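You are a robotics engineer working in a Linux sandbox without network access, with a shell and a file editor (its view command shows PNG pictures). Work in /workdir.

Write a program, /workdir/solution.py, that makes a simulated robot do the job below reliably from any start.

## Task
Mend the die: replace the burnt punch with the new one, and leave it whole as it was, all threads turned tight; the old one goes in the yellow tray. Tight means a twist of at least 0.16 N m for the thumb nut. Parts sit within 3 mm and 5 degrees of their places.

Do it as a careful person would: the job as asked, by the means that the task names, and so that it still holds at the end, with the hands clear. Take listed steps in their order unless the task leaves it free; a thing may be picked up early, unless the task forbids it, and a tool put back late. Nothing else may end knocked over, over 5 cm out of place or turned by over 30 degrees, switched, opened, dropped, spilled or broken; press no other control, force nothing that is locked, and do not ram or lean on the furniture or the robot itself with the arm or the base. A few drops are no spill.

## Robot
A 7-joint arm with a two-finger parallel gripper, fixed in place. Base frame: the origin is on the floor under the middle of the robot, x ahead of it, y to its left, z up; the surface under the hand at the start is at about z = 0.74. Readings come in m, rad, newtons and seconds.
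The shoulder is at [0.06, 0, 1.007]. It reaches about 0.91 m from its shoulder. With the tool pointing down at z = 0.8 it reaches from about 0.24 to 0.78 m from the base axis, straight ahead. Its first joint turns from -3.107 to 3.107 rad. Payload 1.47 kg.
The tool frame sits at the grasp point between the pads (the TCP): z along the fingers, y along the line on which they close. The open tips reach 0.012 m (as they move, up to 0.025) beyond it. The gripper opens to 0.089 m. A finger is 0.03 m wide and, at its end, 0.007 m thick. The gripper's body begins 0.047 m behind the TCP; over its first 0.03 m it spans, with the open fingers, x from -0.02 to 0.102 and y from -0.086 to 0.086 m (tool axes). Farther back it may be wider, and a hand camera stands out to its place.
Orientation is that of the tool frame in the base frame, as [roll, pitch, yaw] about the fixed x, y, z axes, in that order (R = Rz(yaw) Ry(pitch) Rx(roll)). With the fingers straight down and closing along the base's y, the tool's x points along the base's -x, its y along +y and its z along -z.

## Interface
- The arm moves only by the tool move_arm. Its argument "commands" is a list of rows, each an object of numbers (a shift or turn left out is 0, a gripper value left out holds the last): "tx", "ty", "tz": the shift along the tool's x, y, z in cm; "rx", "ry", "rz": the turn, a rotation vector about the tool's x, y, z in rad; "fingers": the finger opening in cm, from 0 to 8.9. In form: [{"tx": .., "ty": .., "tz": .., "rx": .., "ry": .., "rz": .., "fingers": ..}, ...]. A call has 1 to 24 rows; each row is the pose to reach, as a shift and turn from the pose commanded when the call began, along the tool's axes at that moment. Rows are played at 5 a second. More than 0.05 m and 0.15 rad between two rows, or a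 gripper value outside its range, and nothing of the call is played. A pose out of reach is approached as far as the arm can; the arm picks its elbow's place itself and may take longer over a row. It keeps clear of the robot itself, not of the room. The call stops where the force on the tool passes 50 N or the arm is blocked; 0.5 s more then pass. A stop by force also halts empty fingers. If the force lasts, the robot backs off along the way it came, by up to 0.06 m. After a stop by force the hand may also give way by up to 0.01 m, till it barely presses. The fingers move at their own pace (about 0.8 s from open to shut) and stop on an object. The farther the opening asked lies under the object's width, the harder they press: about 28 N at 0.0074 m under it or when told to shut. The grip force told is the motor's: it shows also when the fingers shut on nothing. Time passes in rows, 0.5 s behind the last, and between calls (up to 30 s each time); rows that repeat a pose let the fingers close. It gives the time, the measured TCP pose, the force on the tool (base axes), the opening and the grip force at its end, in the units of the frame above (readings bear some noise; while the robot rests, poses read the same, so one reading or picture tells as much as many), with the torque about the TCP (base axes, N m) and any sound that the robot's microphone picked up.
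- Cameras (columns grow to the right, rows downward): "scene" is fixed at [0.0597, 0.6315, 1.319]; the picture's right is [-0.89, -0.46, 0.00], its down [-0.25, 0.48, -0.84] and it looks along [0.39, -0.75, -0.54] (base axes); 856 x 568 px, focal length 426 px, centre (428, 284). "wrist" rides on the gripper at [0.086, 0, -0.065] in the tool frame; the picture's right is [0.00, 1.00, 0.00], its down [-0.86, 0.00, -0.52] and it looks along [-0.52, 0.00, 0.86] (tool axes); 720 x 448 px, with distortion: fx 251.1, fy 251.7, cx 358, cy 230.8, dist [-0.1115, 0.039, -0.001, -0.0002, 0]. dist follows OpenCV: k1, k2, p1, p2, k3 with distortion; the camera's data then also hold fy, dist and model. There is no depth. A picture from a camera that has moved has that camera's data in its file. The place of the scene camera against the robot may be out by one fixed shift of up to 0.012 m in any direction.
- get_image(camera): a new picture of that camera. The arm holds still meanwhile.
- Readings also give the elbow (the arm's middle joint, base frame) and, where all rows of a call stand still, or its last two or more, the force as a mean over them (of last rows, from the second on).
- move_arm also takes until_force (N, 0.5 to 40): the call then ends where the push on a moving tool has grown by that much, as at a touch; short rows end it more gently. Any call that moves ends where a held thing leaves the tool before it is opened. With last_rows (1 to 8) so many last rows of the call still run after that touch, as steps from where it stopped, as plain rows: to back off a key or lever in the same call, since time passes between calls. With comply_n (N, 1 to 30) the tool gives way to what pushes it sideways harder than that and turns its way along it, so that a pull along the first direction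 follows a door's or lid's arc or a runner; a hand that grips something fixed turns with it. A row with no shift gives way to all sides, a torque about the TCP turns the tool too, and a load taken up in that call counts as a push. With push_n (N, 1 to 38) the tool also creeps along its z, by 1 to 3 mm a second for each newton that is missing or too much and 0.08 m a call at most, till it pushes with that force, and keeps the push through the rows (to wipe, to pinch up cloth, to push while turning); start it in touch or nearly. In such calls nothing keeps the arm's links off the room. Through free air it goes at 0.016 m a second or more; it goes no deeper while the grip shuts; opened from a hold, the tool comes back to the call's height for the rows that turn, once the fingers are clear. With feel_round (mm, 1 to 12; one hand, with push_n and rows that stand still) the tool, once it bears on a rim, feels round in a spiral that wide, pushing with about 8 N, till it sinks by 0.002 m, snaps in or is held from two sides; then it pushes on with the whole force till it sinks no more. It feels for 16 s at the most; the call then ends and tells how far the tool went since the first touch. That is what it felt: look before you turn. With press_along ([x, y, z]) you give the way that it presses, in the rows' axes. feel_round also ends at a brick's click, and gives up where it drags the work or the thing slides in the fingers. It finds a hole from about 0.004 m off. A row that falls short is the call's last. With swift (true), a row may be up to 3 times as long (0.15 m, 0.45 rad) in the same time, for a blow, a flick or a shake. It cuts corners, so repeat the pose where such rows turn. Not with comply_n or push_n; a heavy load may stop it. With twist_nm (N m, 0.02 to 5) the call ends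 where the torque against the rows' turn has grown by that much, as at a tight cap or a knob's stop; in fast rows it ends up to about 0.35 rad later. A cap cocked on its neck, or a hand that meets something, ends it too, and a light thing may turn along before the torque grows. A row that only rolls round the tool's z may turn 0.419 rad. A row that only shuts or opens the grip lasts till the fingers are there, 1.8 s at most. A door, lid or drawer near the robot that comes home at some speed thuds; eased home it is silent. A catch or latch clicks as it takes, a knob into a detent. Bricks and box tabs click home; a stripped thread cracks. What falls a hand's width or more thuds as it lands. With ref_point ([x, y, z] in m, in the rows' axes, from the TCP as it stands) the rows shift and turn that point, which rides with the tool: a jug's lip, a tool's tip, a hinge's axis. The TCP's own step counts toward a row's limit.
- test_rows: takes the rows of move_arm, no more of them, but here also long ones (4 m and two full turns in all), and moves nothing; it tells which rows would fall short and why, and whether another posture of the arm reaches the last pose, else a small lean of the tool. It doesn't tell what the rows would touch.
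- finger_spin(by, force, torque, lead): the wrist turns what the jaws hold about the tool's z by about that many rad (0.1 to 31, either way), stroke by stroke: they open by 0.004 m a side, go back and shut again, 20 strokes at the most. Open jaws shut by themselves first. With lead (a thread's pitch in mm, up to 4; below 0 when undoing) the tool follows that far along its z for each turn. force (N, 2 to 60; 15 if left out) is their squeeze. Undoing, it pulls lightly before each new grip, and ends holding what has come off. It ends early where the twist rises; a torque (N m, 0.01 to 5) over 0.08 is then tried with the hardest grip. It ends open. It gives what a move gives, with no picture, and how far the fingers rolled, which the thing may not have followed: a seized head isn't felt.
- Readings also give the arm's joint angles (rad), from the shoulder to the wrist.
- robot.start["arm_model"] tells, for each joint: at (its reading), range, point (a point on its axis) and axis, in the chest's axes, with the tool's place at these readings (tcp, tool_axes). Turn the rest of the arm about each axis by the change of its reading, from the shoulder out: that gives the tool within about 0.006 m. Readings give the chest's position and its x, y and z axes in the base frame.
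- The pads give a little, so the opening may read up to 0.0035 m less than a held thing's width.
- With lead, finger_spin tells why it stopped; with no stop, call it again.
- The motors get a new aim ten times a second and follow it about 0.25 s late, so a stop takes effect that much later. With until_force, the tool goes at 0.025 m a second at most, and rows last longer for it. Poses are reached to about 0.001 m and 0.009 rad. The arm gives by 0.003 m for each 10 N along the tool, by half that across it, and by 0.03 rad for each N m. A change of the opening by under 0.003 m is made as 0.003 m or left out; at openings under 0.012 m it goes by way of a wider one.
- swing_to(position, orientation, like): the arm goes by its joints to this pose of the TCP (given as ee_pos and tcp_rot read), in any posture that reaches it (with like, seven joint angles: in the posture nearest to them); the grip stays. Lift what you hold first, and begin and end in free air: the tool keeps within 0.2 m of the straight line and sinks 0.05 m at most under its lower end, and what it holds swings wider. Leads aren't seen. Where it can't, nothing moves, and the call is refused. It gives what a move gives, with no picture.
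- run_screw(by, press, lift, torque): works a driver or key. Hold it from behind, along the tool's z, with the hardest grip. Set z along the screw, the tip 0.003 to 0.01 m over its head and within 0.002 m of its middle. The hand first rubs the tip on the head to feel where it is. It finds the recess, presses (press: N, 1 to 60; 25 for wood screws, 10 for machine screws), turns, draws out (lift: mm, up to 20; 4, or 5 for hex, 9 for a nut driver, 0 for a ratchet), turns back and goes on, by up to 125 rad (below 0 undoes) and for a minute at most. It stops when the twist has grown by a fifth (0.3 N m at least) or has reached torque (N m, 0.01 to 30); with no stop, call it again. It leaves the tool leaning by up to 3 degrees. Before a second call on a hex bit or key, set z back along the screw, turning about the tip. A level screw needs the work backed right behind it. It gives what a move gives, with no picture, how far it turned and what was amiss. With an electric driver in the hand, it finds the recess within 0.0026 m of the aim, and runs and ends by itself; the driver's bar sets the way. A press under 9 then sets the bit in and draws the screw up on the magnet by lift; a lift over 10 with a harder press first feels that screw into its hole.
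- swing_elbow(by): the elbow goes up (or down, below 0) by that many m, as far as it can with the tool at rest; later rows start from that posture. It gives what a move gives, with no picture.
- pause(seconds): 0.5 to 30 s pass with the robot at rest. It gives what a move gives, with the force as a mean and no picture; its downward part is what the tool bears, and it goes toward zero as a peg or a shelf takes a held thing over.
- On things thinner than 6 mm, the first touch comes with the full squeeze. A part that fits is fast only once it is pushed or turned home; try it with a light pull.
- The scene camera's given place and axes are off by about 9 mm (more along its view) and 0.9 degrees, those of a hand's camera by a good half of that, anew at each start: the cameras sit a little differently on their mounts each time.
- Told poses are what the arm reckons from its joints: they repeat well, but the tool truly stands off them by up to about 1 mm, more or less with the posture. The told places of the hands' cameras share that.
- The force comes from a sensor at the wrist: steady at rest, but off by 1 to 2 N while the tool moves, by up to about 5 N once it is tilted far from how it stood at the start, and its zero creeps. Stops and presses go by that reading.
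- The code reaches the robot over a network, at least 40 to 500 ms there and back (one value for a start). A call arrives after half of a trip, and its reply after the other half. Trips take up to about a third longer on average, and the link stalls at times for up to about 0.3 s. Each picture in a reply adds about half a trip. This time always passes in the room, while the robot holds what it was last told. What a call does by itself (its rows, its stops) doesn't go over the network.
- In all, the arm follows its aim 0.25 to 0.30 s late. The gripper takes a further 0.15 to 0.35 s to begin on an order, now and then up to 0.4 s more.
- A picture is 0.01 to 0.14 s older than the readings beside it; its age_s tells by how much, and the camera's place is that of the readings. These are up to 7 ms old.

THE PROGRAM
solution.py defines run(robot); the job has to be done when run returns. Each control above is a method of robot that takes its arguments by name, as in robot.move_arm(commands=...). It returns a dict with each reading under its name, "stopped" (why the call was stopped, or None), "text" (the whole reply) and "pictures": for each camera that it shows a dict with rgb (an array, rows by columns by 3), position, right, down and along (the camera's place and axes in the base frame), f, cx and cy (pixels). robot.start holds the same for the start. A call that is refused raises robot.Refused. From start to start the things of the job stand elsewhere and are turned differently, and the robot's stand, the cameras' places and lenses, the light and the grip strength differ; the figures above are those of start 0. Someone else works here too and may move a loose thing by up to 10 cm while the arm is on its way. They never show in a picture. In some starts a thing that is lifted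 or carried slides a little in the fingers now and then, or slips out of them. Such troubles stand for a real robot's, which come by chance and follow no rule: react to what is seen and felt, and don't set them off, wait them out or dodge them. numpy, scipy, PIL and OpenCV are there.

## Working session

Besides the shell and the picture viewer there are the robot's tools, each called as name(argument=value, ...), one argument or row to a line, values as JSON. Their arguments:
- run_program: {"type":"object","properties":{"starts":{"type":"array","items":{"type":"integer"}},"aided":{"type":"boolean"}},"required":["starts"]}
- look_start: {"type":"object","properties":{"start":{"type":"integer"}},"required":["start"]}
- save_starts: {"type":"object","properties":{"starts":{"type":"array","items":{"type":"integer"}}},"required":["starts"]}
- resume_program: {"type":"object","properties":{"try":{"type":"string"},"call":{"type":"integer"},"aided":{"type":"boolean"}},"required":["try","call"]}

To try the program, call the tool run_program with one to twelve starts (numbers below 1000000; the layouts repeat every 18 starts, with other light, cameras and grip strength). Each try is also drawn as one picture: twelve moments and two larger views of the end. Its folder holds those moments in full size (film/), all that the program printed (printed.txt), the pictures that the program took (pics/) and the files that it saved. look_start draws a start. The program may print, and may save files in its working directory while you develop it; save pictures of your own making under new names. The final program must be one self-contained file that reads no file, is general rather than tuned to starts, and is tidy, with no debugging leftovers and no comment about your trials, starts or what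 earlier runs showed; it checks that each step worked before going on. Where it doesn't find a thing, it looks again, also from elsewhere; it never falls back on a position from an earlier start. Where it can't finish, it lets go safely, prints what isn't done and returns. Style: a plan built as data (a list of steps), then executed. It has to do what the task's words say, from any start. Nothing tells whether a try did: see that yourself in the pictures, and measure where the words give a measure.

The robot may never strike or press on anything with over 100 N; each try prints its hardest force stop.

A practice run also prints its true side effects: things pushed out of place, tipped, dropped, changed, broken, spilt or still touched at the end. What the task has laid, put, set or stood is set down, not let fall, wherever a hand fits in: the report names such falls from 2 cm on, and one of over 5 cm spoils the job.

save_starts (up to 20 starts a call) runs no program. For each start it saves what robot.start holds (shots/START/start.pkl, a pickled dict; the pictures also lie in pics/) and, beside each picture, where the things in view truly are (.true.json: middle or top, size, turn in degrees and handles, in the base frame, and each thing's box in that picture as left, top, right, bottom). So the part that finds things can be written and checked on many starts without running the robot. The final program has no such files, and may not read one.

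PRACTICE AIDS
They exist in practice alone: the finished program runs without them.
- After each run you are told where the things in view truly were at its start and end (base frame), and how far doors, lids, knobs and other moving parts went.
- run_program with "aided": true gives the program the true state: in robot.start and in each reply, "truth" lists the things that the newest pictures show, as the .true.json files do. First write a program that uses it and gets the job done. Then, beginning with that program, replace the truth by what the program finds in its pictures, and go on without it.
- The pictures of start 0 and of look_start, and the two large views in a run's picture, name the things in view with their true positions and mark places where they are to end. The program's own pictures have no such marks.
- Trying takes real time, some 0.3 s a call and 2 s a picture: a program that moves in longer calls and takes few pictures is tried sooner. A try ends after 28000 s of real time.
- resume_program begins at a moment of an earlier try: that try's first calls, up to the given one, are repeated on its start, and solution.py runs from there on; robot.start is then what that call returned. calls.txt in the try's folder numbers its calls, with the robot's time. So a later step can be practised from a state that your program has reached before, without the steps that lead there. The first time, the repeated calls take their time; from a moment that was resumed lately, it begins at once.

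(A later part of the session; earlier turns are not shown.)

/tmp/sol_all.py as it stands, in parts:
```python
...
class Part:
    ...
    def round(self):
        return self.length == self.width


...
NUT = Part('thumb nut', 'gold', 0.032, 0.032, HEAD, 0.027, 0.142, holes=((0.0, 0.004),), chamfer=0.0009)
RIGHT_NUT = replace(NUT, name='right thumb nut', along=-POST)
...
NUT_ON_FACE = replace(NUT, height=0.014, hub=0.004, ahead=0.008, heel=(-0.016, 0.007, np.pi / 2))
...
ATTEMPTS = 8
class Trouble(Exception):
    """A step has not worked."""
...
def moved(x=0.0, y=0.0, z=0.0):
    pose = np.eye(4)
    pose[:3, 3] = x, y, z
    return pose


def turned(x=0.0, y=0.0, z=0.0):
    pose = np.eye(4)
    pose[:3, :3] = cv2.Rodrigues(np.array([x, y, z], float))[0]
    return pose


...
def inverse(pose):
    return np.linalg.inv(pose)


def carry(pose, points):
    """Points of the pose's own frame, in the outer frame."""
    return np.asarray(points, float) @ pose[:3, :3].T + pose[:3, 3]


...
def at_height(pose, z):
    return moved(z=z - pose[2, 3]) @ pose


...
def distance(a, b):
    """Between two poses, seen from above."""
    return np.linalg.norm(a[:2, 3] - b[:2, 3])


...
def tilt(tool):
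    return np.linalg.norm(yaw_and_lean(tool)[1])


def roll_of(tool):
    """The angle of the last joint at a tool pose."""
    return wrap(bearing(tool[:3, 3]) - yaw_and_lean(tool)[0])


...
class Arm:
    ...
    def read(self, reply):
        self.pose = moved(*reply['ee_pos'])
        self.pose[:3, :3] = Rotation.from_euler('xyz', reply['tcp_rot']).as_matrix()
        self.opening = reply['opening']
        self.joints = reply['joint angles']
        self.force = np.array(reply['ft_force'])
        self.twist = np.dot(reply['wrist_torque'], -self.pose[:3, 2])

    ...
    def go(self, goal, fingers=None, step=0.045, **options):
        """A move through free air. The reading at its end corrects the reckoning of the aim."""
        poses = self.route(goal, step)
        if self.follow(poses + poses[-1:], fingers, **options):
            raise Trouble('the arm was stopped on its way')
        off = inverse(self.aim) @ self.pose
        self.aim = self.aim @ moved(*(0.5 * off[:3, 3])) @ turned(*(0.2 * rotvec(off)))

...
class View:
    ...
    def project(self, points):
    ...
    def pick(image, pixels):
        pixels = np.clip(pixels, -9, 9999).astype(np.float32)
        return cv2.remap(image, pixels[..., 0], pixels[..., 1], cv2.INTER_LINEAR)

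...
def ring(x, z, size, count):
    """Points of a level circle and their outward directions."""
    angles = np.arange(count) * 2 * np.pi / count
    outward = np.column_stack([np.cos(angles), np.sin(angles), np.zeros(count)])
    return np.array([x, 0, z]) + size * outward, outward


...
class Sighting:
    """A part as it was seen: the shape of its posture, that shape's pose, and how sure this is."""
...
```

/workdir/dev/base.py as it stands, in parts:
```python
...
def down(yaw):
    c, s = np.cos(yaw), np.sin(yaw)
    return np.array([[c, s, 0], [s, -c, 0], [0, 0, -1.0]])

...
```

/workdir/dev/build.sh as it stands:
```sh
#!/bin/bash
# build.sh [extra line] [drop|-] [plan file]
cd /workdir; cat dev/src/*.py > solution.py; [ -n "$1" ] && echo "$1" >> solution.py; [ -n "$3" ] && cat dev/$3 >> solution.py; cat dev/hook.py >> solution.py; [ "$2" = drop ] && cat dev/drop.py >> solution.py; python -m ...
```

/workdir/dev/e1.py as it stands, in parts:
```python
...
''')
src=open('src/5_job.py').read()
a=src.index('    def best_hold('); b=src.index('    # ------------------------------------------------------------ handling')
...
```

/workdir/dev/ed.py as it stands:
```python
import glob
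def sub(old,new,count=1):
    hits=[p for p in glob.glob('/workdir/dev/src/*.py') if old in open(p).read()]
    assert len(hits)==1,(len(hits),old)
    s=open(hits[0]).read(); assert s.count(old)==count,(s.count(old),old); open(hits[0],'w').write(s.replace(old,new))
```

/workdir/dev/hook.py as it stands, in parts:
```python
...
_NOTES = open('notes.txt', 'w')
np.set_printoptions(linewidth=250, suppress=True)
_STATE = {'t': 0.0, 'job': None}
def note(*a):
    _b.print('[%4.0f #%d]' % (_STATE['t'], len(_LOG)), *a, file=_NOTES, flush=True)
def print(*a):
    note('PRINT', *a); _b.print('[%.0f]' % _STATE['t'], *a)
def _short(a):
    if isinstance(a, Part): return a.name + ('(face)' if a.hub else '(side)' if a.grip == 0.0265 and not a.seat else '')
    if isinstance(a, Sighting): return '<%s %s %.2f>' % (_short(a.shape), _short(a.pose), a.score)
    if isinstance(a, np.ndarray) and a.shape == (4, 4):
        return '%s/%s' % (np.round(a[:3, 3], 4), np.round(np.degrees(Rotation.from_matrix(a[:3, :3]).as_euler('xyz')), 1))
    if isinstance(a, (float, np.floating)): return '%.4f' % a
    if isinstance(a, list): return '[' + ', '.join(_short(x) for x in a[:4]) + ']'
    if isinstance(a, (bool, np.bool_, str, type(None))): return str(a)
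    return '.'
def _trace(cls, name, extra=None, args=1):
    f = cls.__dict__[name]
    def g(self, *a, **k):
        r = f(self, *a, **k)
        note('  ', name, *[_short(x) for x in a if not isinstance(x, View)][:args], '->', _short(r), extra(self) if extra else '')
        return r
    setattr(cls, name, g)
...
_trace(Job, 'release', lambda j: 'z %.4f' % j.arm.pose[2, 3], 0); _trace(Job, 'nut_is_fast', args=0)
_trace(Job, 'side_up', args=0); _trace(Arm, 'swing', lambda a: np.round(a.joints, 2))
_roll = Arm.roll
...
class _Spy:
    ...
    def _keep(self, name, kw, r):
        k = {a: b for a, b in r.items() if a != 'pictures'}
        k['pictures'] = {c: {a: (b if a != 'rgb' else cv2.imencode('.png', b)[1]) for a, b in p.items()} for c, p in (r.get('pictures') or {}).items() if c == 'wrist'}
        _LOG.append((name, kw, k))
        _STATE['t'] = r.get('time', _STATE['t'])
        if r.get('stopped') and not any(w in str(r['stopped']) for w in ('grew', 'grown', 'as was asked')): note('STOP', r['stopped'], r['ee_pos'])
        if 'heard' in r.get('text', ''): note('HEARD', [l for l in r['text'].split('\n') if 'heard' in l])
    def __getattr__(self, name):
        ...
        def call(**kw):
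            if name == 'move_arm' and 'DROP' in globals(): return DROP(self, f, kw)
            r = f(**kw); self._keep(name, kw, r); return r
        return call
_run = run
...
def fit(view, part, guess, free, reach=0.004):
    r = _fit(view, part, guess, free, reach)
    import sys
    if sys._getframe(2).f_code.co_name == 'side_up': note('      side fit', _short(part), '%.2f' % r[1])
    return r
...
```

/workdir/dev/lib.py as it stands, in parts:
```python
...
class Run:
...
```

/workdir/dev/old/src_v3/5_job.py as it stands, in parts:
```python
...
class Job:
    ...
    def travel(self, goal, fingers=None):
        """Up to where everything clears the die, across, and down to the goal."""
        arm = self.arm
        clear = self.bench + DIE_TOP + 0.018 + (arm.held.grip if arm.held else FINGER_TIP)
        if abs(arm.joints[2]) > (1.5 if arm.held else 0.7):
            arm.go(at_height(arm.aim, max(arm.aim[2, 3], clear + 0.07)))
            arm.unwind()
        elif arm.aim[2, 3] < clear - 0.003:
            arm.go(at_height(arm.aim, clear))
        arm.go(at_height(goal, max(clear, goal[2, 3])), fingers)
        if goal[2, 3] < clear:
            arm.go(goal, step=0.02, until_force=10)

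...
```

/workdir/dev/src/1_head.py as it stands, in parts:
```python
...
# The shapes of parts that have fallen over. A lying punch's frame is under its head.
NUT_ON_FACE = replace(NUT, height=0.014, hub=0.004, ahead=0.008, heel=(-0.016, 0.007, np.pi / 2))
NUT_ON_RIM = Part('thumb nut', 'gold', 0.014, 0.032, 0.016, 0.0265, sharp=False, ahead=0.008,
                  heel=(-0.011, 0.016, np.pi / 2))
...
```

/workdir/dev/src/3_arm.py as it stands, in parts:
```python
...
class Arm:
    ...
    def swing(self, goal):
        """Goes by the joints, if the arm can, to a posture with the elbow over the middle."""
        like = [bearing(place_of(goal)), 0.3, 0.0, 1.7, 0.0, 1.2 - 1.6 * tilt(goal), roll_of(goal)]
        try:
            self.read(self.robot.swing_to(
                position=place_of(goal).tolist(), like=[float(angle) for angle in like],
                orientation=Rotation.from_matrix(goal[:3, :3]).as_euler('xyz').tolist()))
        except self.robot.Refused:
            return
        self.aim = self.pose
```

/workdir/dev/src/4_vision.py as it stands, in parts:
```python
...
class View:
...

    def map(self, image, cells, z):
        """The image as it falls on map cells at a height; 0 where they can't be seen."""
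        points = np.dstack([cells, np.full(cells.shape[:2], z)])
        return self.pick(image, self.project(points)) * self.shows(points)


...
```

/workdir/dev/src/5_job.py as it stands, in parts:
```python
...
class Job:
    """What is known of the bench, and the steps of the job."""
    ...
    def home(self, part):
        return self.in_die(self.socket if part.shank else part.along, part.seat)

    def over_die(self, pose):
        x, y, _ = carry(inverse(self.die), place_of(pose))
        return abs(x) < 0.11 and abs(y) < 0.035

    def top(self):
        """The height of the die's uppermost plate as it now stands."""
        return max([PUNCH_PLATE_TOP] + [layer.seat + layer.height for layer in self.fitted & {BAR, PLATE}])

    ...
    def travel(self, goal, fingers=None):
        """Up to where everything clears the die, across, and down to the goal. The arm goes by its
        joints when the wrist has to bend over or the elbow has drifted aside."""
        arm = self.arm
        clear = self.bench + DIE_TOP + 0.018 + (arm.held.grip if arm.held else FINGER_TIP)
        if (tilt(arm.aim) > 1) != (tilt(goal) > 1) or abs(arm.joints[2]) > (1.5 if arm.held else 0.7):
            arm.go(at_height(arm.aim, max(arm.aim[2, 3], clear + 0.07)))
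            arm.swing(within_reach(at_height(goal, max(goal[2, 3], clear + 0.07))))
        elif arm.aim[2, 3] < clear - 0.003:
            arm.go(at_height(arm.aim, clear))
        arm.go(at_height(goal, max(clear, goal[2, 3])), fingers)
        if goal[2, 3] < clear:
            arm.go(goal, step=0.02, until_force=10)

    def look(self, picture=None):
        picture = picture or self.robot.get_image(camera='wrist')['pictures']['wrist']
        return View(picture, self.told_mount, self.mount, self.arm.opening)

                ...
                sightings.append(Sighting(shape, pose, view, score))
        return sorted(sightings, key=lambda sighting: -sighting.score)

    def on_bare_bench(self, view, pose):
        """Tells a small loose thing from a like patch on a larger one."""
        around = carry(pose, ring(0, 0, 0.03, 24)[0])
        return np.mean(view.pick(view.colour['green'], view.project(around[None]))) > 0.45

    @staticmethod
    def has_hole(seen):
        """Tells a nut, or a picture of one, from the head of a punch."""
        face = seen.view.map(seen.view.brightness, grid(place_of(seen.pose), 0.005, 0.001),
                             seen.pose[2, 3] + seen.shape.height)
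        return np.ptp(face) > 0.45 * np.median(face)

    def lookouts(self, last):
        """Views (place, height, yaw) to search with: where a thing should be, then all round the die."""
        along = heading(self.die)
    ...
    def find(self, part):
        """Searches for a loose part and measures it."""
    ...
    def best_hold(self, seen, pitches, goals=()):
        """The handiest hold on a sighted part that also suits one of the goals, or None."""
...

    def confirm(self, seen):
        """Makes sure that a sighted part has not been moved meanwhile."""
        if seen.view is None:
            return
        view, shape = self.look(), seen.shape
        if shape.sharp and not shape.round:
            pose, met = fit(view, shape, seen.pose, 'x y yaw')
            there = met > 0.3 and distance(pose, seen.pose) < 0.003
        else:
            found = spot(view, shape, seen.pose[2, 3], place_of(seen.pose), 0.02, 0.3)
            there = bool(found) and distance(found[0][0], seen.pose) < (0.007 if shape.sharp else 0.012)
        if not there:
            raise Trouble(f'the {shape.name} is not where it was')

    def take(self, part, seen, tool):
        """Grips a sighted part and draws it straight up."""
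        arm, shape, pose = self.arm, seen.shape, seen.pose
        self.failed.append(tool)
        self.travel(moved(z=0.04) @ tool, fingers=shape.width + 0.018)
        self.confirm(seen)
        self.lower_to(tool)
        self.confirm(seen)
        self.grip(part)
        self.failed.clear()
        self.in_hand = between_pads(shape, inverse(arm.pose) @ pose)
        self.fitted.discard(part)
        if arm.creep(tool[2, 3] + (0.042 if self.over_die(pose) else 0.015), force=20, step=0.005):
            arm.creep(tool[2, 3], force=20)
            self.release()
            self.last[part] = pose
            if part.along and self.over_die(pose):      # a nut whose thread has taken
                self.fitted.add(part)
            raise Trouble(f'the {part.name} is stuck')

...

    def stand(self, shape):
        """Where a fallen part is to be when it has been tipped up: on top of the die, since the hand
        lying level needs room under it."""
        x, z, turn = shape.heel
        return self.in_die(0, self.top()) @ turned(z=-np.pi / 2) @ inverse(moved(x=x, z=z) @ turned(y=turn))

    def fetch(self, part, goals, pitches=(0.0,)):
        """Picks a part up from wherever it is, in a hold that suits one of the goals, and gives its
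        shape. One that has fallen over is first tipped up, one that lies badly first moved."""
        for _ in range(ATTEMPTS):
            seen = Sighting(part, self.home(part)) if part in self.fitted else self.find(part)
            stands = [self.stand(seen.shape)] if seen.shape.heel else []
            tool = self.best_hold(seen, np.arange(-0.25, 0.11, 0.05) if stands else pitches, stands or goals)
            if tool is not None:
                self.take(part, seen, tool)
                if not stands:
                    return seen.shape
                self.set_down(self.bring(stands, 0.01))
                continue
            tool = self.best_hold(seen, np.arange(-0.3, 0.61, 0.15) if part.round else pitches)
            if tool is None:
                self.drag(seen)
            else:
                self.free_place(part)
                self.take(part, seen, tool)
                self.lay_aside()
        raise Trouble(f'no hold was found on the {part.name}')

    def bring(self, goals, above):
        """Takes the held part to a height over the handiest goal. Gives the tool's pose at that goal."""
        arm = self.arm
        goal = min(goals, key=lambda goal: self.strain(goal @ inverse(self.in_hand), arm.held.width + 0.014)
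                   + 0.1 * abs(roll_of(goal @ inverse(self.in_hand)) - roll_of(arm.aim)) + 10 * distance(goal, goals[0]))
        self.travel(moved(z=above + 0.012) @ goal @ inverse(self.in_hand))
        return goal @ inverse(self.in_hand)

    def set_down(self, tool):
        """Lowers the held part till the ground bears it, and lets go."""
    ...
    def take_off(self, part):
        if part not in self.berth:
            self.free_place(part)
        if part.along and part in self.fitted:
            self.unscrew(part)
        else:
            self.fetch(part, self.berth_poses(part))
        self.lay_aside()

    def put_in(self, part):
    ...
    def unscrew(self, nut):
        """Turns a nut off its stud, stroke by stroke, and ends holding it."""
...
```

```bash
cd /workdir/dev; python -c "
from lib import *
for n,a,b in (('020_start8',148,153),('020_start8',196,202),('020_start0',198,202),('020_start0',217,222),('020_start0',252,258)):
    r=Run(n); print(n)
    for i in range(a,b):
        nm,kw,k=r.log[i]
        if nm!='move_arm': continue
        print(i,len(kw['commands']),'t',k['time'],k['ee_pos'],'op',k['opening'],'ff',k['finger_force'],'F',k['ft_force'],(k['stopped'] or '')[:50])
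"; sed -n '/== flip/,$p' ../runs/020_start0/notes.txt | grep -v "sight" | cut -c1-200 | tail -22
```

```text
020_start8
149 2 t 319.1 [0.5511, -0.0686, 0.7693] op 0.0312 ff 28.1 F [-0.4, -0.1, 0.5] 
150 4 t 320.7 [0.5515, -0.0683, 0.7845] op 0.0312 ff 27.4 F [0.2, 0.1, -0.5] 
151 7 t 322.2 [0.5502, -0.0677, 0.9006] op 0.0 ff 22.9 F [0.3, -0.3, 0.4] stopped in row 4: the held thing left the tool; th
152 3 t 323.5 [0.55, -0.0671, 0.943] op 0.0 ff 22.9 F [-0.5, 0.0, 0.4] 
020_start8
197 2 t 417.6 [0.4946, -0.3675, 0.9109] op 0.0316 ff 28.0 F [-0.2, 0.0, 0.4] 
198 9 t 420.2 [0.4944, -0.3677, 0.953] op 0.0308 ff 27.9 F [-0.1, -0.3, -0.8] 
199 10 t 422.9 [0.5515, -0.0703, 0.9449] op 0.0308 ff 27.4 F [-0.4, -0.3, -0.3] 
200 11 t 425.8 [0.5515, -0.0711, 0.8887] op 0.0 ff 22.2 F [-0.3, -0.7, 1.1] stopped in row 5: the held thing left the tool; th
201 4 t 427.3 [0.5518, -0.0711, 0.9435] op 0.0 ff 23.0 F [-0.7, -0.3, 0.2] 
020_start0
199 2 t 430.0 [0.5975, -0.2622, 0.9099] op 0.0313 ff 27.4 F [-1.0, -0.3, 0.4] 
200 9 t 432.4 [0.5972, -0.2625, 0.9527] op 0.0 ff 22.2 F [-0.9, -0.5, -0.1] stopped in row 9: the held thing left the tool; th
201 8 t 434.7 [0.5197, -0.2239, 0.9496] op 0.0698 ff 0.0 F [0.0, 0.0, -0.1] 
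020_start0
218 2 t 461.6 [0.6039, -0.2512, 0.9104] op 0.0313 ff 27.3 F [-1.0, -0.5, 0.6] 
219 9 t 464.0 [0.6035, -0.2509, 0.9525] op 0.0313 ff 27.8 F [-0.9, -0.4, -0.4] 
220 10 t 466.6 [0.6397, 0.0388, 0.9452] op 0.0 ff 22.8 F [-0.3, -0.3, 0.0] stopped in row 10: the held thing left the tool; t
221 7 t 468.6 [0.5538, 0.0326, 0.9506] op 0.0698 ff 0.0 F [0.1, -0.2, -0.3] 
020_start0
253 2 t 545.0 [0.6204, 0.0254, 0.7689] op 0.0316 ff 27.7 F [-0.2, -0.3, -0.1] 
254 4 t 546.4 [0.6204, 0.0255, 0.7835] op 0.0316 ff 28.1 F [-0.2, -0.5, -1.2] 
255 9 t 548.9 [0.62, 0.0259, 1.0151] op 0.0316 ff 28.3 F [-0.2, -0.7, -0.9] 
256 20 t 552.6 [0.5947, -0.1741, 0.9635] op 0.0 ff 23.4 F [-2.1, -0.9, 1.1] stopped in row 15: the held thing left the tool; t
257 15 t 556.3 [0.5125, -0.1475, 0.9503] op 0.0701 ff 0.1 F [-0.5, -0.2, -0.1] 
[ 482 #228]    best_hold <thumb nut(face) [0.629  0.0348 0.74  ]/[0. 0. 0.] 2.05> -> [0.6182 0.041  0.7689]/[180.   14.3 150. ] 
[ 502 #236] PRINT start the right thumb nut: the thumb nut is not where it was
[ 523 #245]       side fit right thumb nut 0.56
[ 523 #245]       side fit thumb nut(face) 0.97
[ 523 #245]    side_up -> <thumb nut(face) [0.629  0.0347 0.74  ]/[0. 0. 0.] 2.16> 
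[ 523 #245]    find right thumb nut -> <thumb nut(face) [0.629  0.0347 0.74  ]/[0. 0. 0.] 2.16> 
[ 523 #245]    best_hold <thumb nut(face) [0.629  0.0347 0.74  ]/[0. 0. 0.] 2.16> -> [0.6202 0.0259 0.7689]/[-180.    14.3 -135. ] 
[ 549 #256]    swing [ 0.5853 -0.2467  1.015 ]/[180.  -75.9 -45. ] -> None [-0.05  0.15  0.04  1.78  0.2   1.05  2.26]
[ 553 #257] STOP stopped in row 15: the held thing left the tool; the commanded pose is now the measured one [0.5947, -0.1741, 0.9635]
[ 553 #257] PRINT start the right thumb nut: the right thumb nut slipped out of the fingers
[ 556 #258] HEARD ['heard: thud']
[ 556 #259]       TRUE ['thumb nut [-0.631 -0.42  -0.724] tilt 90']
[ 562 #261]       TRUE ['thumb nut [-0.638 -0.417 -0.724] tilt 90']
[ 568 #263]    find right thumb nut -> <thumb nut(side) [ 0.4887 -0.4286  0.74  ]/[ 0.  0. 64.] 0.85> 
[ 568 #263]    best_hold <thumb nut(side) [ 0.4887 -0.4286  0.74  ]/[ 0.  0. 64.] 0.85> -> [ 0.4832 -0.4398  0.7684]/[-180.    14.3 -116. ] 
[ 584 #269] PRINT start the right thumb nut: the thumb nut is not where it was
[ 595 #274]    find right thumb nut -> <thumb nut(side) [ 0.4902 -0.4316  0.74  ]/[  0.   0. 152.] 0.82> 
[ 595 #274]    best_hold <thumb nut(side) [ 0.4902 -0.4316  0.74  ]/[  0.   0. 152.] 0.82> -> [ 0.5012 -0.4374  0.7684]/[180.   14.3 -28. ] 
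[ 608 #279] PRINT start the right thumb nut: the fingers met something on their way down
[ 608 #279] PRINT Not done: start the right thumb nut.
[ 608 #279] == withdraw
[ 611 #281] real time 680
```

```bash
cd /workdir/runs; for d in 01[4-9]_* 020_*; do f=$d/notes.txt; [ -f $f ] || f=$d/printed.txt; echo "$d lifts $(grep -c -E 'bring|hold' $f) natural $(grep -c 'held thing left' $f) $(grep 'PRINT.*slipped' $f | sed 's/.*: the //; s/ slipped.*//' | tr '\n' ',')"; done
```

```text
014_start13 lifts 0 natural 0 
015_start0 lifts 0 natural 0 
015_start15 lifts 0 natural 0 
015_start5 lifts 0 natural 0 
016_start0 lifts 0 natural 0 
016_start1 lifts 0 natural 1 
016_start12 lifts 0 natural 0 
016_start15 lifts 0 natural 0 
016_start17 lifts 0 natural 0 
016_start2 lifts 0 natural 0 
016_start5 lifts 0 natural 1 
016_start6 lifts 0 natural 0 
017_start1 lifts 21 natural 0 
017_start15 lifts 21 natural 0 
017_start2 lifts 20 natural 0 
017_start21 lifts 23 natural 0 
017_start22 lifts 32 natural 0 
017_start25 lifts 21 natural 0 
017_start26 lifts 0 natural 0 
017_start27 lifts 23 natural 0 
017_start28 lifts 0 natural 0 
017_start29 lifts 23 natural 1 left thumb nut,
017_start31 lifts 0 natural 0 
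017_start5 lifts 25 natural 1 top plate,
018_start15 lifts 63 natural 3 right thumb nut,left thumb nut,backing bar,
018_start22 lifts 37 natural 1 left thumb nut,
018_start25 lifts 35 natural 0 
018_start26 lifts 85 natural 0 
018_start28 lifts 38 natural 1 top plate,
018_start29 lifts 81 natural 0 
018_start31 lifts 37 natural 1 right thumb nut,
018_start5 lifts 35 natural 0 
019_start0 lifts 15 natural 0 top plate,new punch,
019_start1 lifts 7 natural 1 right thumb nut,left thumb nut,
019_start2 lifts 6 natural 0 left thumb nut,
019_start3 lifts 24 natural 0 left thumb nut,new punch,right thumb nut,
019_start4 lifts 6 natural 0 left thumb nut,
019_start6 lifts 17 natural 3 left thumb nut,left thumb nut,burnt punch,new punch,
019_start7 lifts 70 natural 0 backing bar,
019_start8 lifts 17 natural 1 left thumb nut,new punch,
020_start0 lifts 18 natural 4 right thumb nut,right thumb nut,right thumb nut,right thumb nut,
020_start12 lifts 33 natural 0 
020_start15 lifts 20 natural 0 
020_start8 lifts 26 natural 2 right thumb nut,right thumb nut,
```

```bash
cd /workdir/dev; cat > e2.py <<'E'
from ed import sub
sub("hub=0.004, ahead=0.008","hub=0.004, ahead=0.006")
sub("sharp=False, ahead=0.008","sharp=False, ahead=0.009")
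sub('''        """Up to where everything clears the die, across, and down to the goal. The arm goes by its
        joints when the wrist has to bend over or the elbow has drifted aside."""''',
'''        """Up to where everything clears the die, across, and gently down to the goal. The arm goes by
        its joints when its elbow has drifted aside."""''')
sub("if (tilt(arm.aim) > 1) != (tilt(goal) > 1) or abs(arm.joints[2])","if abs(arm.joints[2])")
sub("1.7, 0.0, 1.2 - 1.6 * tilt(goal), roll_of(goal)]","1.7, 0.0, 1.2, roll_of(goal)]")
sub('''        if goal[2, 3] < clear:
            arm.go(goal, step=0.02, until_force=10)
''','''        if arm.held and goal[2, 3] < clear - 0.1:       # over a place that was seen to be free
            arm.go(at_height(goal, clear - 0.1))
        if goal[2, 3] < clear:
            arm.go(goal, step=0.02, until_force=10)
''')
src=open('src/5_job.py').read()
a=src.index('    def confirm('); b=src.index('    def take(')
sub(src[a:b],'''    def confirm(self, seen):
        """Makes sure that a part on the bench has not been moved since it was sighted."""
        if self.over_die(seen.pose):
            return
        view, shape = self.look(), seen.shape
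        if shape.sharp:
            pose, met = fit(view, shape, seen.pose, 'x y' if shape.round else 'x y yaw')
            there = met > 0.3 and distance(pose, seen.pose) < (0.005 if shape.round else 0.003)
        else:
            there = view.share(shape.colour, carry(seen.pose, ring(0, shape.height, 0.005, 12)[0])) > 0.4
        if not there:
            raise Trouble(f'the {shape.name} is not where it was')

''')
sub('''    def map(self, image, cells, z):''','''    def share(self, colour, points):
        """What share of the points shows a colour."""
        return np.mean(self.pick(self.colour[colour], self.project(points[None])))

    def map(self, image, cells, z):''')
sub('''        around = carry(pose, ring(0, 0, 0.03, 24)[0])
        return np.mean(view.pick(view.colour['green'], view.project(around[None]))) > 0.45
''','''        return view.share('green', carry(pose, ring(0, 0, 0.03, 24)[0])) > 0.45
''')
sub('''    def on_bare_bench(self, view, pose):''','''    @staticmethod
    def on_bare_bench(view, pose):''')
src=open('src/5_job.py').read()
a=src.index('    def stand('); b=src.index('            tool = self.best_hold(seen, np.arange(-0.3, 0.61')
sub(src[a:b],'''    def stand(self, heel=(0.0, 0.0, 0.0)):
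        """Where fallen parts are tipped up: on top of the die, since the hand lying level needs room
        under it. With a heel, the pose of a part that has been tipped onto it there."""
        x, z, turn = heel
        place = self.die @ moved(y=0.008, z=self.top()) @ turned(z=-np.pi / 2)
        return place @ inverse(moved(x=x, z=z) @ turned(y=turn))

    def tip_up(self, shape):
        """Gives the held part a quarter turn toward upright and sets it down."""
        self.bring([self.stand()], 0.015)
        tool = self.stand(shape.heel) @ inverse(self.in_hand)
        self.arm.go(moved(z=0.02) @ tool)
        self.set_down(tool)

    def fetch(self, part, goals, pitches=(0.0,)):
        """Picks a part up from wherever it is, in a hold that suits one of the goals, and gives its
        shape. One that has fallen over is first tipped up, one that lies badly first moved."""
        for _ in range(ATTEMPTS):
            seen = Sighting(part, self.home(part)) if part in self.fitted else self.find(part)
            shape = seen.shape
            tool = (self.best_hold(seen, np.arange(-0.25, 0.06, 0.05), [self.stand(shape.heel)]) if shape.heel
                    else self.best_hold(seen, pitches, goals))
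            if tool is not None:
                self.take(part, seen, tool)
                if not shape.heel:
                    return shape
                self.tip_up(shape)
                continue
''')
sub('''            self.unscrew(part)
        else:
''','''            self.unscrew(part)
        elif part.along and distance(self.find(part).pose, self.berth[part]) < 0.08:
            return
        else:
''')
E
python e2.py
python - <<'E'
s=open('/workdir/dev/hook.py').read()
s=s.replace("            r = f(**kw); self._keep(name, kw, r); return r\n","            try: r = f(**kw)\n            except self.Refused as e:\n                note('REFUSED', name, e); raise\n            self._keep(name, kw, r); return r\n")
s=s.replace("np.set_printoptions(linewidth","import warnings; warnings.simplefilter('ignore')\nnp.set_printoptions(linewidth")
s=s.replace("_trace(Job, 'side_up', args=0);","_trace(Job, 'side_up', args=0); _trace(Job, 'tip_up', lambda j: np.round(j.arm.joints, 2));")
s=s.replace("', '.join(_short(x) for x in a[:4])","', '.join(_short(x) for x in a[:2])")
open('/workdir/dev/hook.py','w').write(s)
E
cat > planA.py <<'E'

def _flip_test(job):
    part = RIGHT_NUT
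    seen = job.find(part); 
    if not seen.shape.heel: seen = replace(seen, shape=replace(NUT, heel=NUT_ON_FACE.heel, ahead=0.006))
    job.take(part, seen, job.best_hold(seen, np.arange(-0.25, 0.06, 0.05), [job.stand(seen.shape.heel)]))
    job.tip_up(seen.shape)
    job.dropped.add(part)
PLAN = PLAN[:4] + [PLAN[5], ('flip', _flip_test), ('start the right thumb nut', Job.start_nut, RIGHT_NUT)]
E
./build.sh "" - planA.py
```

```text
1354 solution.py
```

run_program(
  starts=[12,15,0,8,2,13],
  aided=true,
)

```text
start 12: the program ran to its end; ended at 446 s after 194 calls; force stops 0; side effects: none; picture: runs/021_start12/film.png
truly, at the start (base frame, m): flange pilot middle [0.61, 0.09, 0.775], turned -90.0 degrees; punch plate middle [0.61, 0.09, 0.832], turned -90.0 degrees; black backing bar middle [0.61, 0.09, 0.862], turned -90.0 degrees; blue top plate middle [0.61, 0.09, 0.874], turned -90.0 degrees; silver punch middle [0.61, 0.136, 0.828], turned -90.0 degrees; new punch middle [0.482, 0.154, 0.769], turned 135.0 degrees; die anvil middle [0.61, 0.136, 0.771], turned -90.0 degrees; die spring middle [0.61, 0.178, 0.797], turned -90.0 degrees; die anvil middle [0.61, 0.044, 0.771], turned -90.0 degrees; die spring middle [0.61, 0.002, 0.797], turned -90.0 degrees; thumb nut middle [0.61, 0.178, 0.891], turned -90.0 degrees; thumb nut middle [0.61, 0.002, 0.891], turned -90.0 degrees; burnt punch middle [0.61, 0.044, 0.828], turned -90.0 degrees; yellow tray top [0.543, 0.329, 0.744], turned -86.0 degrees; yellow tray middle [0.543, 0.329, 0.757], turned -86.0 degrees
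truly, at the end (base frame, m): flange pilot middle [0.61, 0.09, 0.775], turned -90.0 degrees; punch plate middle [0.61, 0.09, 0.832], turned -90.0 degrees; black backing bar middle [0.61, 0.09, 0.862], turned -90.0 degrees; blue top plate middle [0.61, 0.09, 0.874], turned -90.0 degrees; silver punch middle [0.61, 0.136, 0.828], turned -90.0 degrees; new punch middle [0.482, 0.154, 0.769], turned 135.0 degrees; die anvil middle [0.61, 0.136, 0.771], turned -90.0 degrees; die spring middle [0.61, 0.178, 0.797], turned -90.0 degrees; die anvil middle [0.61, 0.044, 0.771], turned -90.0 degrees; die spring middle [0.61, 0.002, 0.797], turned -90.0 degrees; thumb nut middle [0.61, 0.178, 0.891], turned -90.0 degrees; thumb nut middle [0.61, 0.002, 0.898], turned -121.0 degrees; burnt punch middle [0.61, 0.044, 0.828], turned -90.0 degrees; yellow tray top [0.543, 0.329, 0.744], turned -86.0 degrees; tape measure middle [0.41, -0.13, 0.773], turned -91.0 degrees; leaflet middle [0.885, 0.212, 0.873], turned -84.0 degrees
[441] The die is mended.

start 15: the program ran to its end; ended at 414 s after 192 calls; force stops 0; side effects: none; picture: runs/021_start15/film.png
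truly, at the start (base frame, m): flange pilot middle [0.636, -0.368, 0.775], turned -135.0 degrees; punch plate middle [0.636, -0.368, 0.832], turned -135.0 degrees; black backing bar middle [0.636, -0.368, 0.862], turned -135.0 degrees; blue top plate middle [0.636, -0.368, 0.874], turned -135.0 degrees; silver punch middle [0.669, -0.335, 0.828], turned -135.0 degrees; new punch middle [0.423, -0.492, 0.769], turned 71.0 degrees; die anvil middle [0.669, -0.335, 0.771], turned -135.0 degrees; die spring middle [0.699, -0.306, 0.797], turned -135.0 degrees; die anvil middle [0.604, -0.4, 0.771], turned -135.0 degrees; die spring middle [0.574, -0.43, 0.797], turned -135.0 degrees; thumb nut middle [0.699, -0.306, 0.891], turned -135.0 degrees; thumb nut middle [0.574, -0.43, 0.891], turned -135.0 degrees; burnt punch middle [0.604, -0.4, 0.828], turned -135.0 degrees; yellow tray top [0.745, -0.148, 0.744], turned -159.0 degrees; tape measure middle [0.339, -0.382, 0.773], turned -136.0 degrees
truly, at the end (base frame, m): flange pilot middle [0.636, -0.368, 0.775], turned -135.0 degrees; punch plate middle [0.636, -0.368, 0.832], turned -135.0 degrees; black backing bar middle [0.636, -0.368, 0.862], turned -135.0 degrees; blue top plate middle [0.636, -0.368, 0.874], turned -135.0 degrees; silver punch middle [0.669, -0.335, 0.828], turned -135.0 degrees; new punch middle [0.423, -0.492, 0.769], turned 71.0 degrees; die anvil middle [0.669, -0.335, 0.771], turned -135.0 degrees; die spring middle [0.699, -0.306, 0.797], turned -135.0 degrees; die anvil middle [0.604, -0.4, 0.771], turned -135.0 degrees; die spring middle [0.574, -0.43, 0.797], turned -135.0 degrees; thumb nut middle [0.699, -0.306, 0.891], turned -135.0 degrees; thumb nut middle [0.574, -0.43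, 0.898], turned 37.0 degrees; burnt punch middle [0.604, -0.4, 0.828], turned -135.0 degrees; yellow tray top [0.745, -0.148, 0.744], turned -159.0 degrees; leaflet middle [0.7, -0.562, 0.873], turned -141.0 degrees; tape measure middle [0.339, -0.382, 0.773], turned -136.0 degrees
[258] start the right thumb nut: the right thumb nut slipped out of the fingers
[411] The die is mended.

start 0: the program ran to its end; ended at 396 s after 190 calls; force stops 0; side effects: none; picture: runs/021_start0/film.png
truly, at the start (base frame, m): flange pilot middle [0.601, -0.262, 0.775], turned -135.0 degrees; punch plate middle [0.601, -0.262, 0.832], turned -135.0 degrees; black backing bar middle [0.601, -0.262, 0.862], turned -135.0 degrees; blue top plate middle [0.601, -0.262, 0.874], turned -135.0 degrees; silver punch middle [0.634, -0.229, 0.828], turned -135.0 degrees; new punch middle [0.488, -0.432, 0.769], turned 18.0 degrees; die anvil middle [0.634, -0.229, 0.771], turned -135.0 degrees; die spring middle [0.663, -0.2, 0.797], turned -135.0 degrees; die anvil middle [0.568, -0.294, 0.771], turned -135.0 degrees; die spring middle [0.539, -0.324, 0.797], turned -135.0 degrees; thumb nut middle [0.663, -0.2, 0.891], turned -135.0 degrees; thumb nut middle [0.539, -0.324, 0.891], turned -135.0 degrees; burnt punch middle [0.568, -0.294, 0.828], turned -135.0 degrees; tape measure middle [0.304, -0.276, 0.773], turned -136.0 degrees; green solenoid valve middle [0.258, -0.506, 0.765], turned -133.0 degrees; blue solenoid valve middle [0.208, -0.555, 0.765], turned -138.0 degrees
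truly, at the end (base frame, m): flange pilot middle [0.601, -0.262, 0.775], turned -135.0 degrees; punch plate middle [0.601, -0.262, 0.832], turned -135.0 degrees; black backing bar middle [0.601, -0.262, 0.862], turned -135.0 degrees; blue top plate middle [0.601, -0.262, 0.874], turned -135.0 degrees; silver punch middle [0.634, -0.229, 0.828], turned -135.0 degrees; new punch middle [0.488, -0.432, 0.769], turned 18.0 degrees; die anvil middle [0.634, -0.229, 0.771], turned -135.0 degrees; die spring middle [0.663, -0.2, 0.797], turned -135.0 degrees; die anvil middle [0.568, -0.294, 0.771], turned -135.0 degrees; die spring middle [0.539, -0.324, 0.797], turned -135.0 degrees; thumb nut middle [0.663, -0.2, 0.891], turned -135.0 degrees; thumb nut middle [0.539, -0.324, 0.898], turned 144.0 degrees; burnt punch middle [0.568, -0.294, 0.828], turned -135.0 degrees; yellow tray top [0.831, -0.213, 0.744], turned -137.0 degrees; leaflet middle [0.647, -0.492, 0.873], turned -132.0 degrees; tape measure middle [0.304, -0.276, 0.773], turned -136.0 degrees
[196] flip: the thumb nut is not where it was
[393] The die is mended.

start 8: the program ran to its end; ended at 430 s after 204 calls; force stops 0; side effects: none; picture: runs/021_start8/film.png
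truly, at the start (base frame, m): flange pilot middle [0.495, -0.368, 0.775], turned -135.0 degrees; punch plate middle [0.495, -0.368, 0.832], turned -135.0 degrees; black backing bar middle [0.495, -0.368, 0.862], turned -135.0 degrees; blue top plate middle [0.495, -0.368, 0.874], turned -135.0 degrees; silver punch middle [0.527, -0.335, 0.828], turned -135.0 degrees; die anvil middle [0.527, -0.335, 0.771], turned -135.0 degrees; die spring middle [0.557, -0.306, 0.797], turned -135.0 degrees; die anvil middle [0.462, -0.4, 0.771], turned -135.0 degrees; die spring middle [0.433, -0.43, 0.797], turned -135.0 degrees; thumb nut middle [0.557, -0.306, 0.891], turned -135.0 degrees; thumb nut middle [0.433, -0.43, 0.891], turned -135.0 degrees; burnt punch middle [0.462, -0.4, 0.828], turned -135.0 degrees; yellow tray top [0.68, -0.202, 0.744], turned -151.0 degrees
truly, at the end (base frame, m): flange pilot middle [0.495, -0.368, 0.775], turned -135.0 degrees; punch plate middle [0.495, -0.368, 0.832], turned -135.0 degrees; blue top plate middle [0.495, -0.368, 0.874], turned -135.0 degrees; new punch middle [0.533, -0.507, 0.769], turned -134.0 degrees; thumb nut middle [0.557, -0.306, 0.891], turned -135.0 degrees; thumb nut middle [0.433, -0.43, 0.898], turned 174.0 degrees; yellow tray top [0.68, -0.202, 0.744], turned -151.0 degrees; leaflet middle [0.64, -0.595, 0.873], turned -133.0 degrees; tape measure middle [0.198, -0.382, 0.773], turned -136.0 degrees; orange solenoid valve middle [0.23, -0.689, 0.765], turned -131.0 degrees; green solenoid valve middle [0.152, -0.612, 0.765], turned -133.0 degrees
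[212] flip: the right thumb nut slipped out of the fingers
[425] The die is mended.

start 2: the program ran to its end; ended at 406 s after 178 calls; force stops 0; side effects: none; picture: runs/021_start2/film.png
truly, at the start (base frame, m): flange pilot middle [0.61, 0.24, 0.775], turned -90.0 degrees; punch plate middle [0.61, 0.24, 0.832], turned -90.0 degrees; black backing bar middle [0.61, 0.24, 0.862], turned -90.0 degrees; blue top plate middle [0.61, 0.24, 0.874], turned -90.0 degrees; silver punch middle [0.61, 0.286, 0.828], turned -90.0 degrees; new punch middle [0.497, -0.005, 0.769], turned -99.0 degrees; die anvil middle [0.61, 0.286, 0.771], turned -90.0 degrees; die spring middle [0.61, 0.328, 0.797], turned -90.0 degrees; die anvil middle [0.61, 0.194, 0.771], turned -90.0 degrees; die spring middle [0.61, 0.152, 0.797], turned -90.0 degrees; thumb nut middle [0.61, 0.328, 0.891], turned -90.0 degrees; thumb nut middle [0.61, 0.152, 0.891], turned -90.0 degrees; burnt punch middle [0.61, 0.194, 0.828], turned -90.0 degrees; yellow tray top [0.598, 0.518, 0.744], turned -64.0 degrees
truly, at the end (base frame, m): flange pilot middle [0.61, 0.24, 0.775], turned -90.0 degrees; punch plate middle [0.61, 0.24, 0.832], turned -90.0 degrees; black backing bar middle [0.61, 0.24, 0.862], turned -90.0 degrees; blue top plate middle [0.61, 0.24, 0.874], turned -90.0 degrees; silver punch middle [0.61, 0.286, 0.828], turned -90.0 degrees; new punch middle [0.497, -0.005, 0.769], turned -99.0 degrees; die anvil middle [0.61, 0.286, 0.771], turned -90.0 degrees; die spring middle [0.61, 0.328, 0.797], turned -90.0 degrees; die anvil middle [0.61, 0.194, 0.771], turned -90.0 degrees; die spring middle [0.61, 0.152, 0.797], turned -90.0 degrees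; thumb nut middle [0.61, 0.328, 0.891], turned -90.0 degrees; thumb nut middle [0.61, 0.152, 0.898], turned 119.0 degrees; burnt punch middle [0.61, 0.194, 0.828], turned -90.0 degrees; yellow tray top [0.598, 0.518, 0.744], turned -64.0 degrees; tape measure middle [0.41, 0.02, 0.773], turned -91.0 degrees; leaflet middle [0.85, 0.335, 0.873], turned -84.0 degrees
[403] The die is mended.

start 13: the program ran to its end; ended at 462 s after 220 calls; force stops 0; side effects: none; picture: runs/021_start13/film.png
truly, at the start (base frame, m): flange pilot middle [0.66, 0.29, 0.775], turned -90.0 degrees; punch plate middle [0.66, 0.29, 0.832], turned -90.0 degrees; black backing bar middle [0.66, 0.29, 0.862], turned -90.0 degrees; blue top plate middle [0.66, 0.29, 0.874], turned -90.0 degrees; silver punch middle [0.66, 0.336, 0.828], turned -90.0 degrees; new punch middle [0.671, 0.076, 0.769], turned 135.0 degrees; die anvil middle [0.66, 0.336, 0.771], turned -90.0 degrees; die spring middle [0.66, 0.378, 0.797], turned -90.0 degrees; die anvil middle [0.66, 0.244, 0.771], turned -90.0 degrees; die spring middle [0.66, 0.202, 0.797], turned -90.0 degrees; thumb nut middle [0.66, 0.378, 0.891], turned -90.0 degrees; thumb nut middle [0.66, 0.202, 0.891], turned -90.0 degrees; burnt punch middle [0.66, 0.244, 0.828], turned -90.0 degrees; yellow tray top [0.647, 0.573, 0.744], turned -105.0 degrees
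truly, at the end (base frame, m): flange pilot middle [0.66, 0.29, 0.775], turned -90.0 degrees; punch plate middle [0.66, 0.29, 0.832], turned -90.0 degrees; black backing bar middle [0.66, 0.29, 0.862], turned -90.0 degrees; blue top plate middle [0.66, 0.29, 0.874], turned -90.0 degrees; silver punch middle [0.66, 0.336, 0.828], turned -90.0 degrees; new punch middle [0.671, 0.076, 0.769], turned 135.0 degrees; die anvil middle [0.66, 0.336, 0.771], turned -90.0 degrees; die spring middle [0.66, 0.378, 0.797], turned -90.0 degrees; die anvil middle [0.66, 0.244, 0.771], turned -90.0 degrees; die spring middle [0.66, 0.202, 0.797], turned -90.0 degrees; thumb nut middle [0.66, 0.378, 0.891], turned -90.0 degrees; thumb nut middle [0.66, 0.202, 0.898], turned 102.0 degrees; burnt punch middle [0.66, 0.244, 0.828], turned -90.0 degrees; yellow tray top [0.647, 0.573, 0.744], turned -105.0 degrees; leaflet middle [0.919, 0.295, 0.873], turned -99.0 degrees; tape measure middle [0.46, 0.07, 0.773], turned -91.0 degrees
[459] The die is mended.
```

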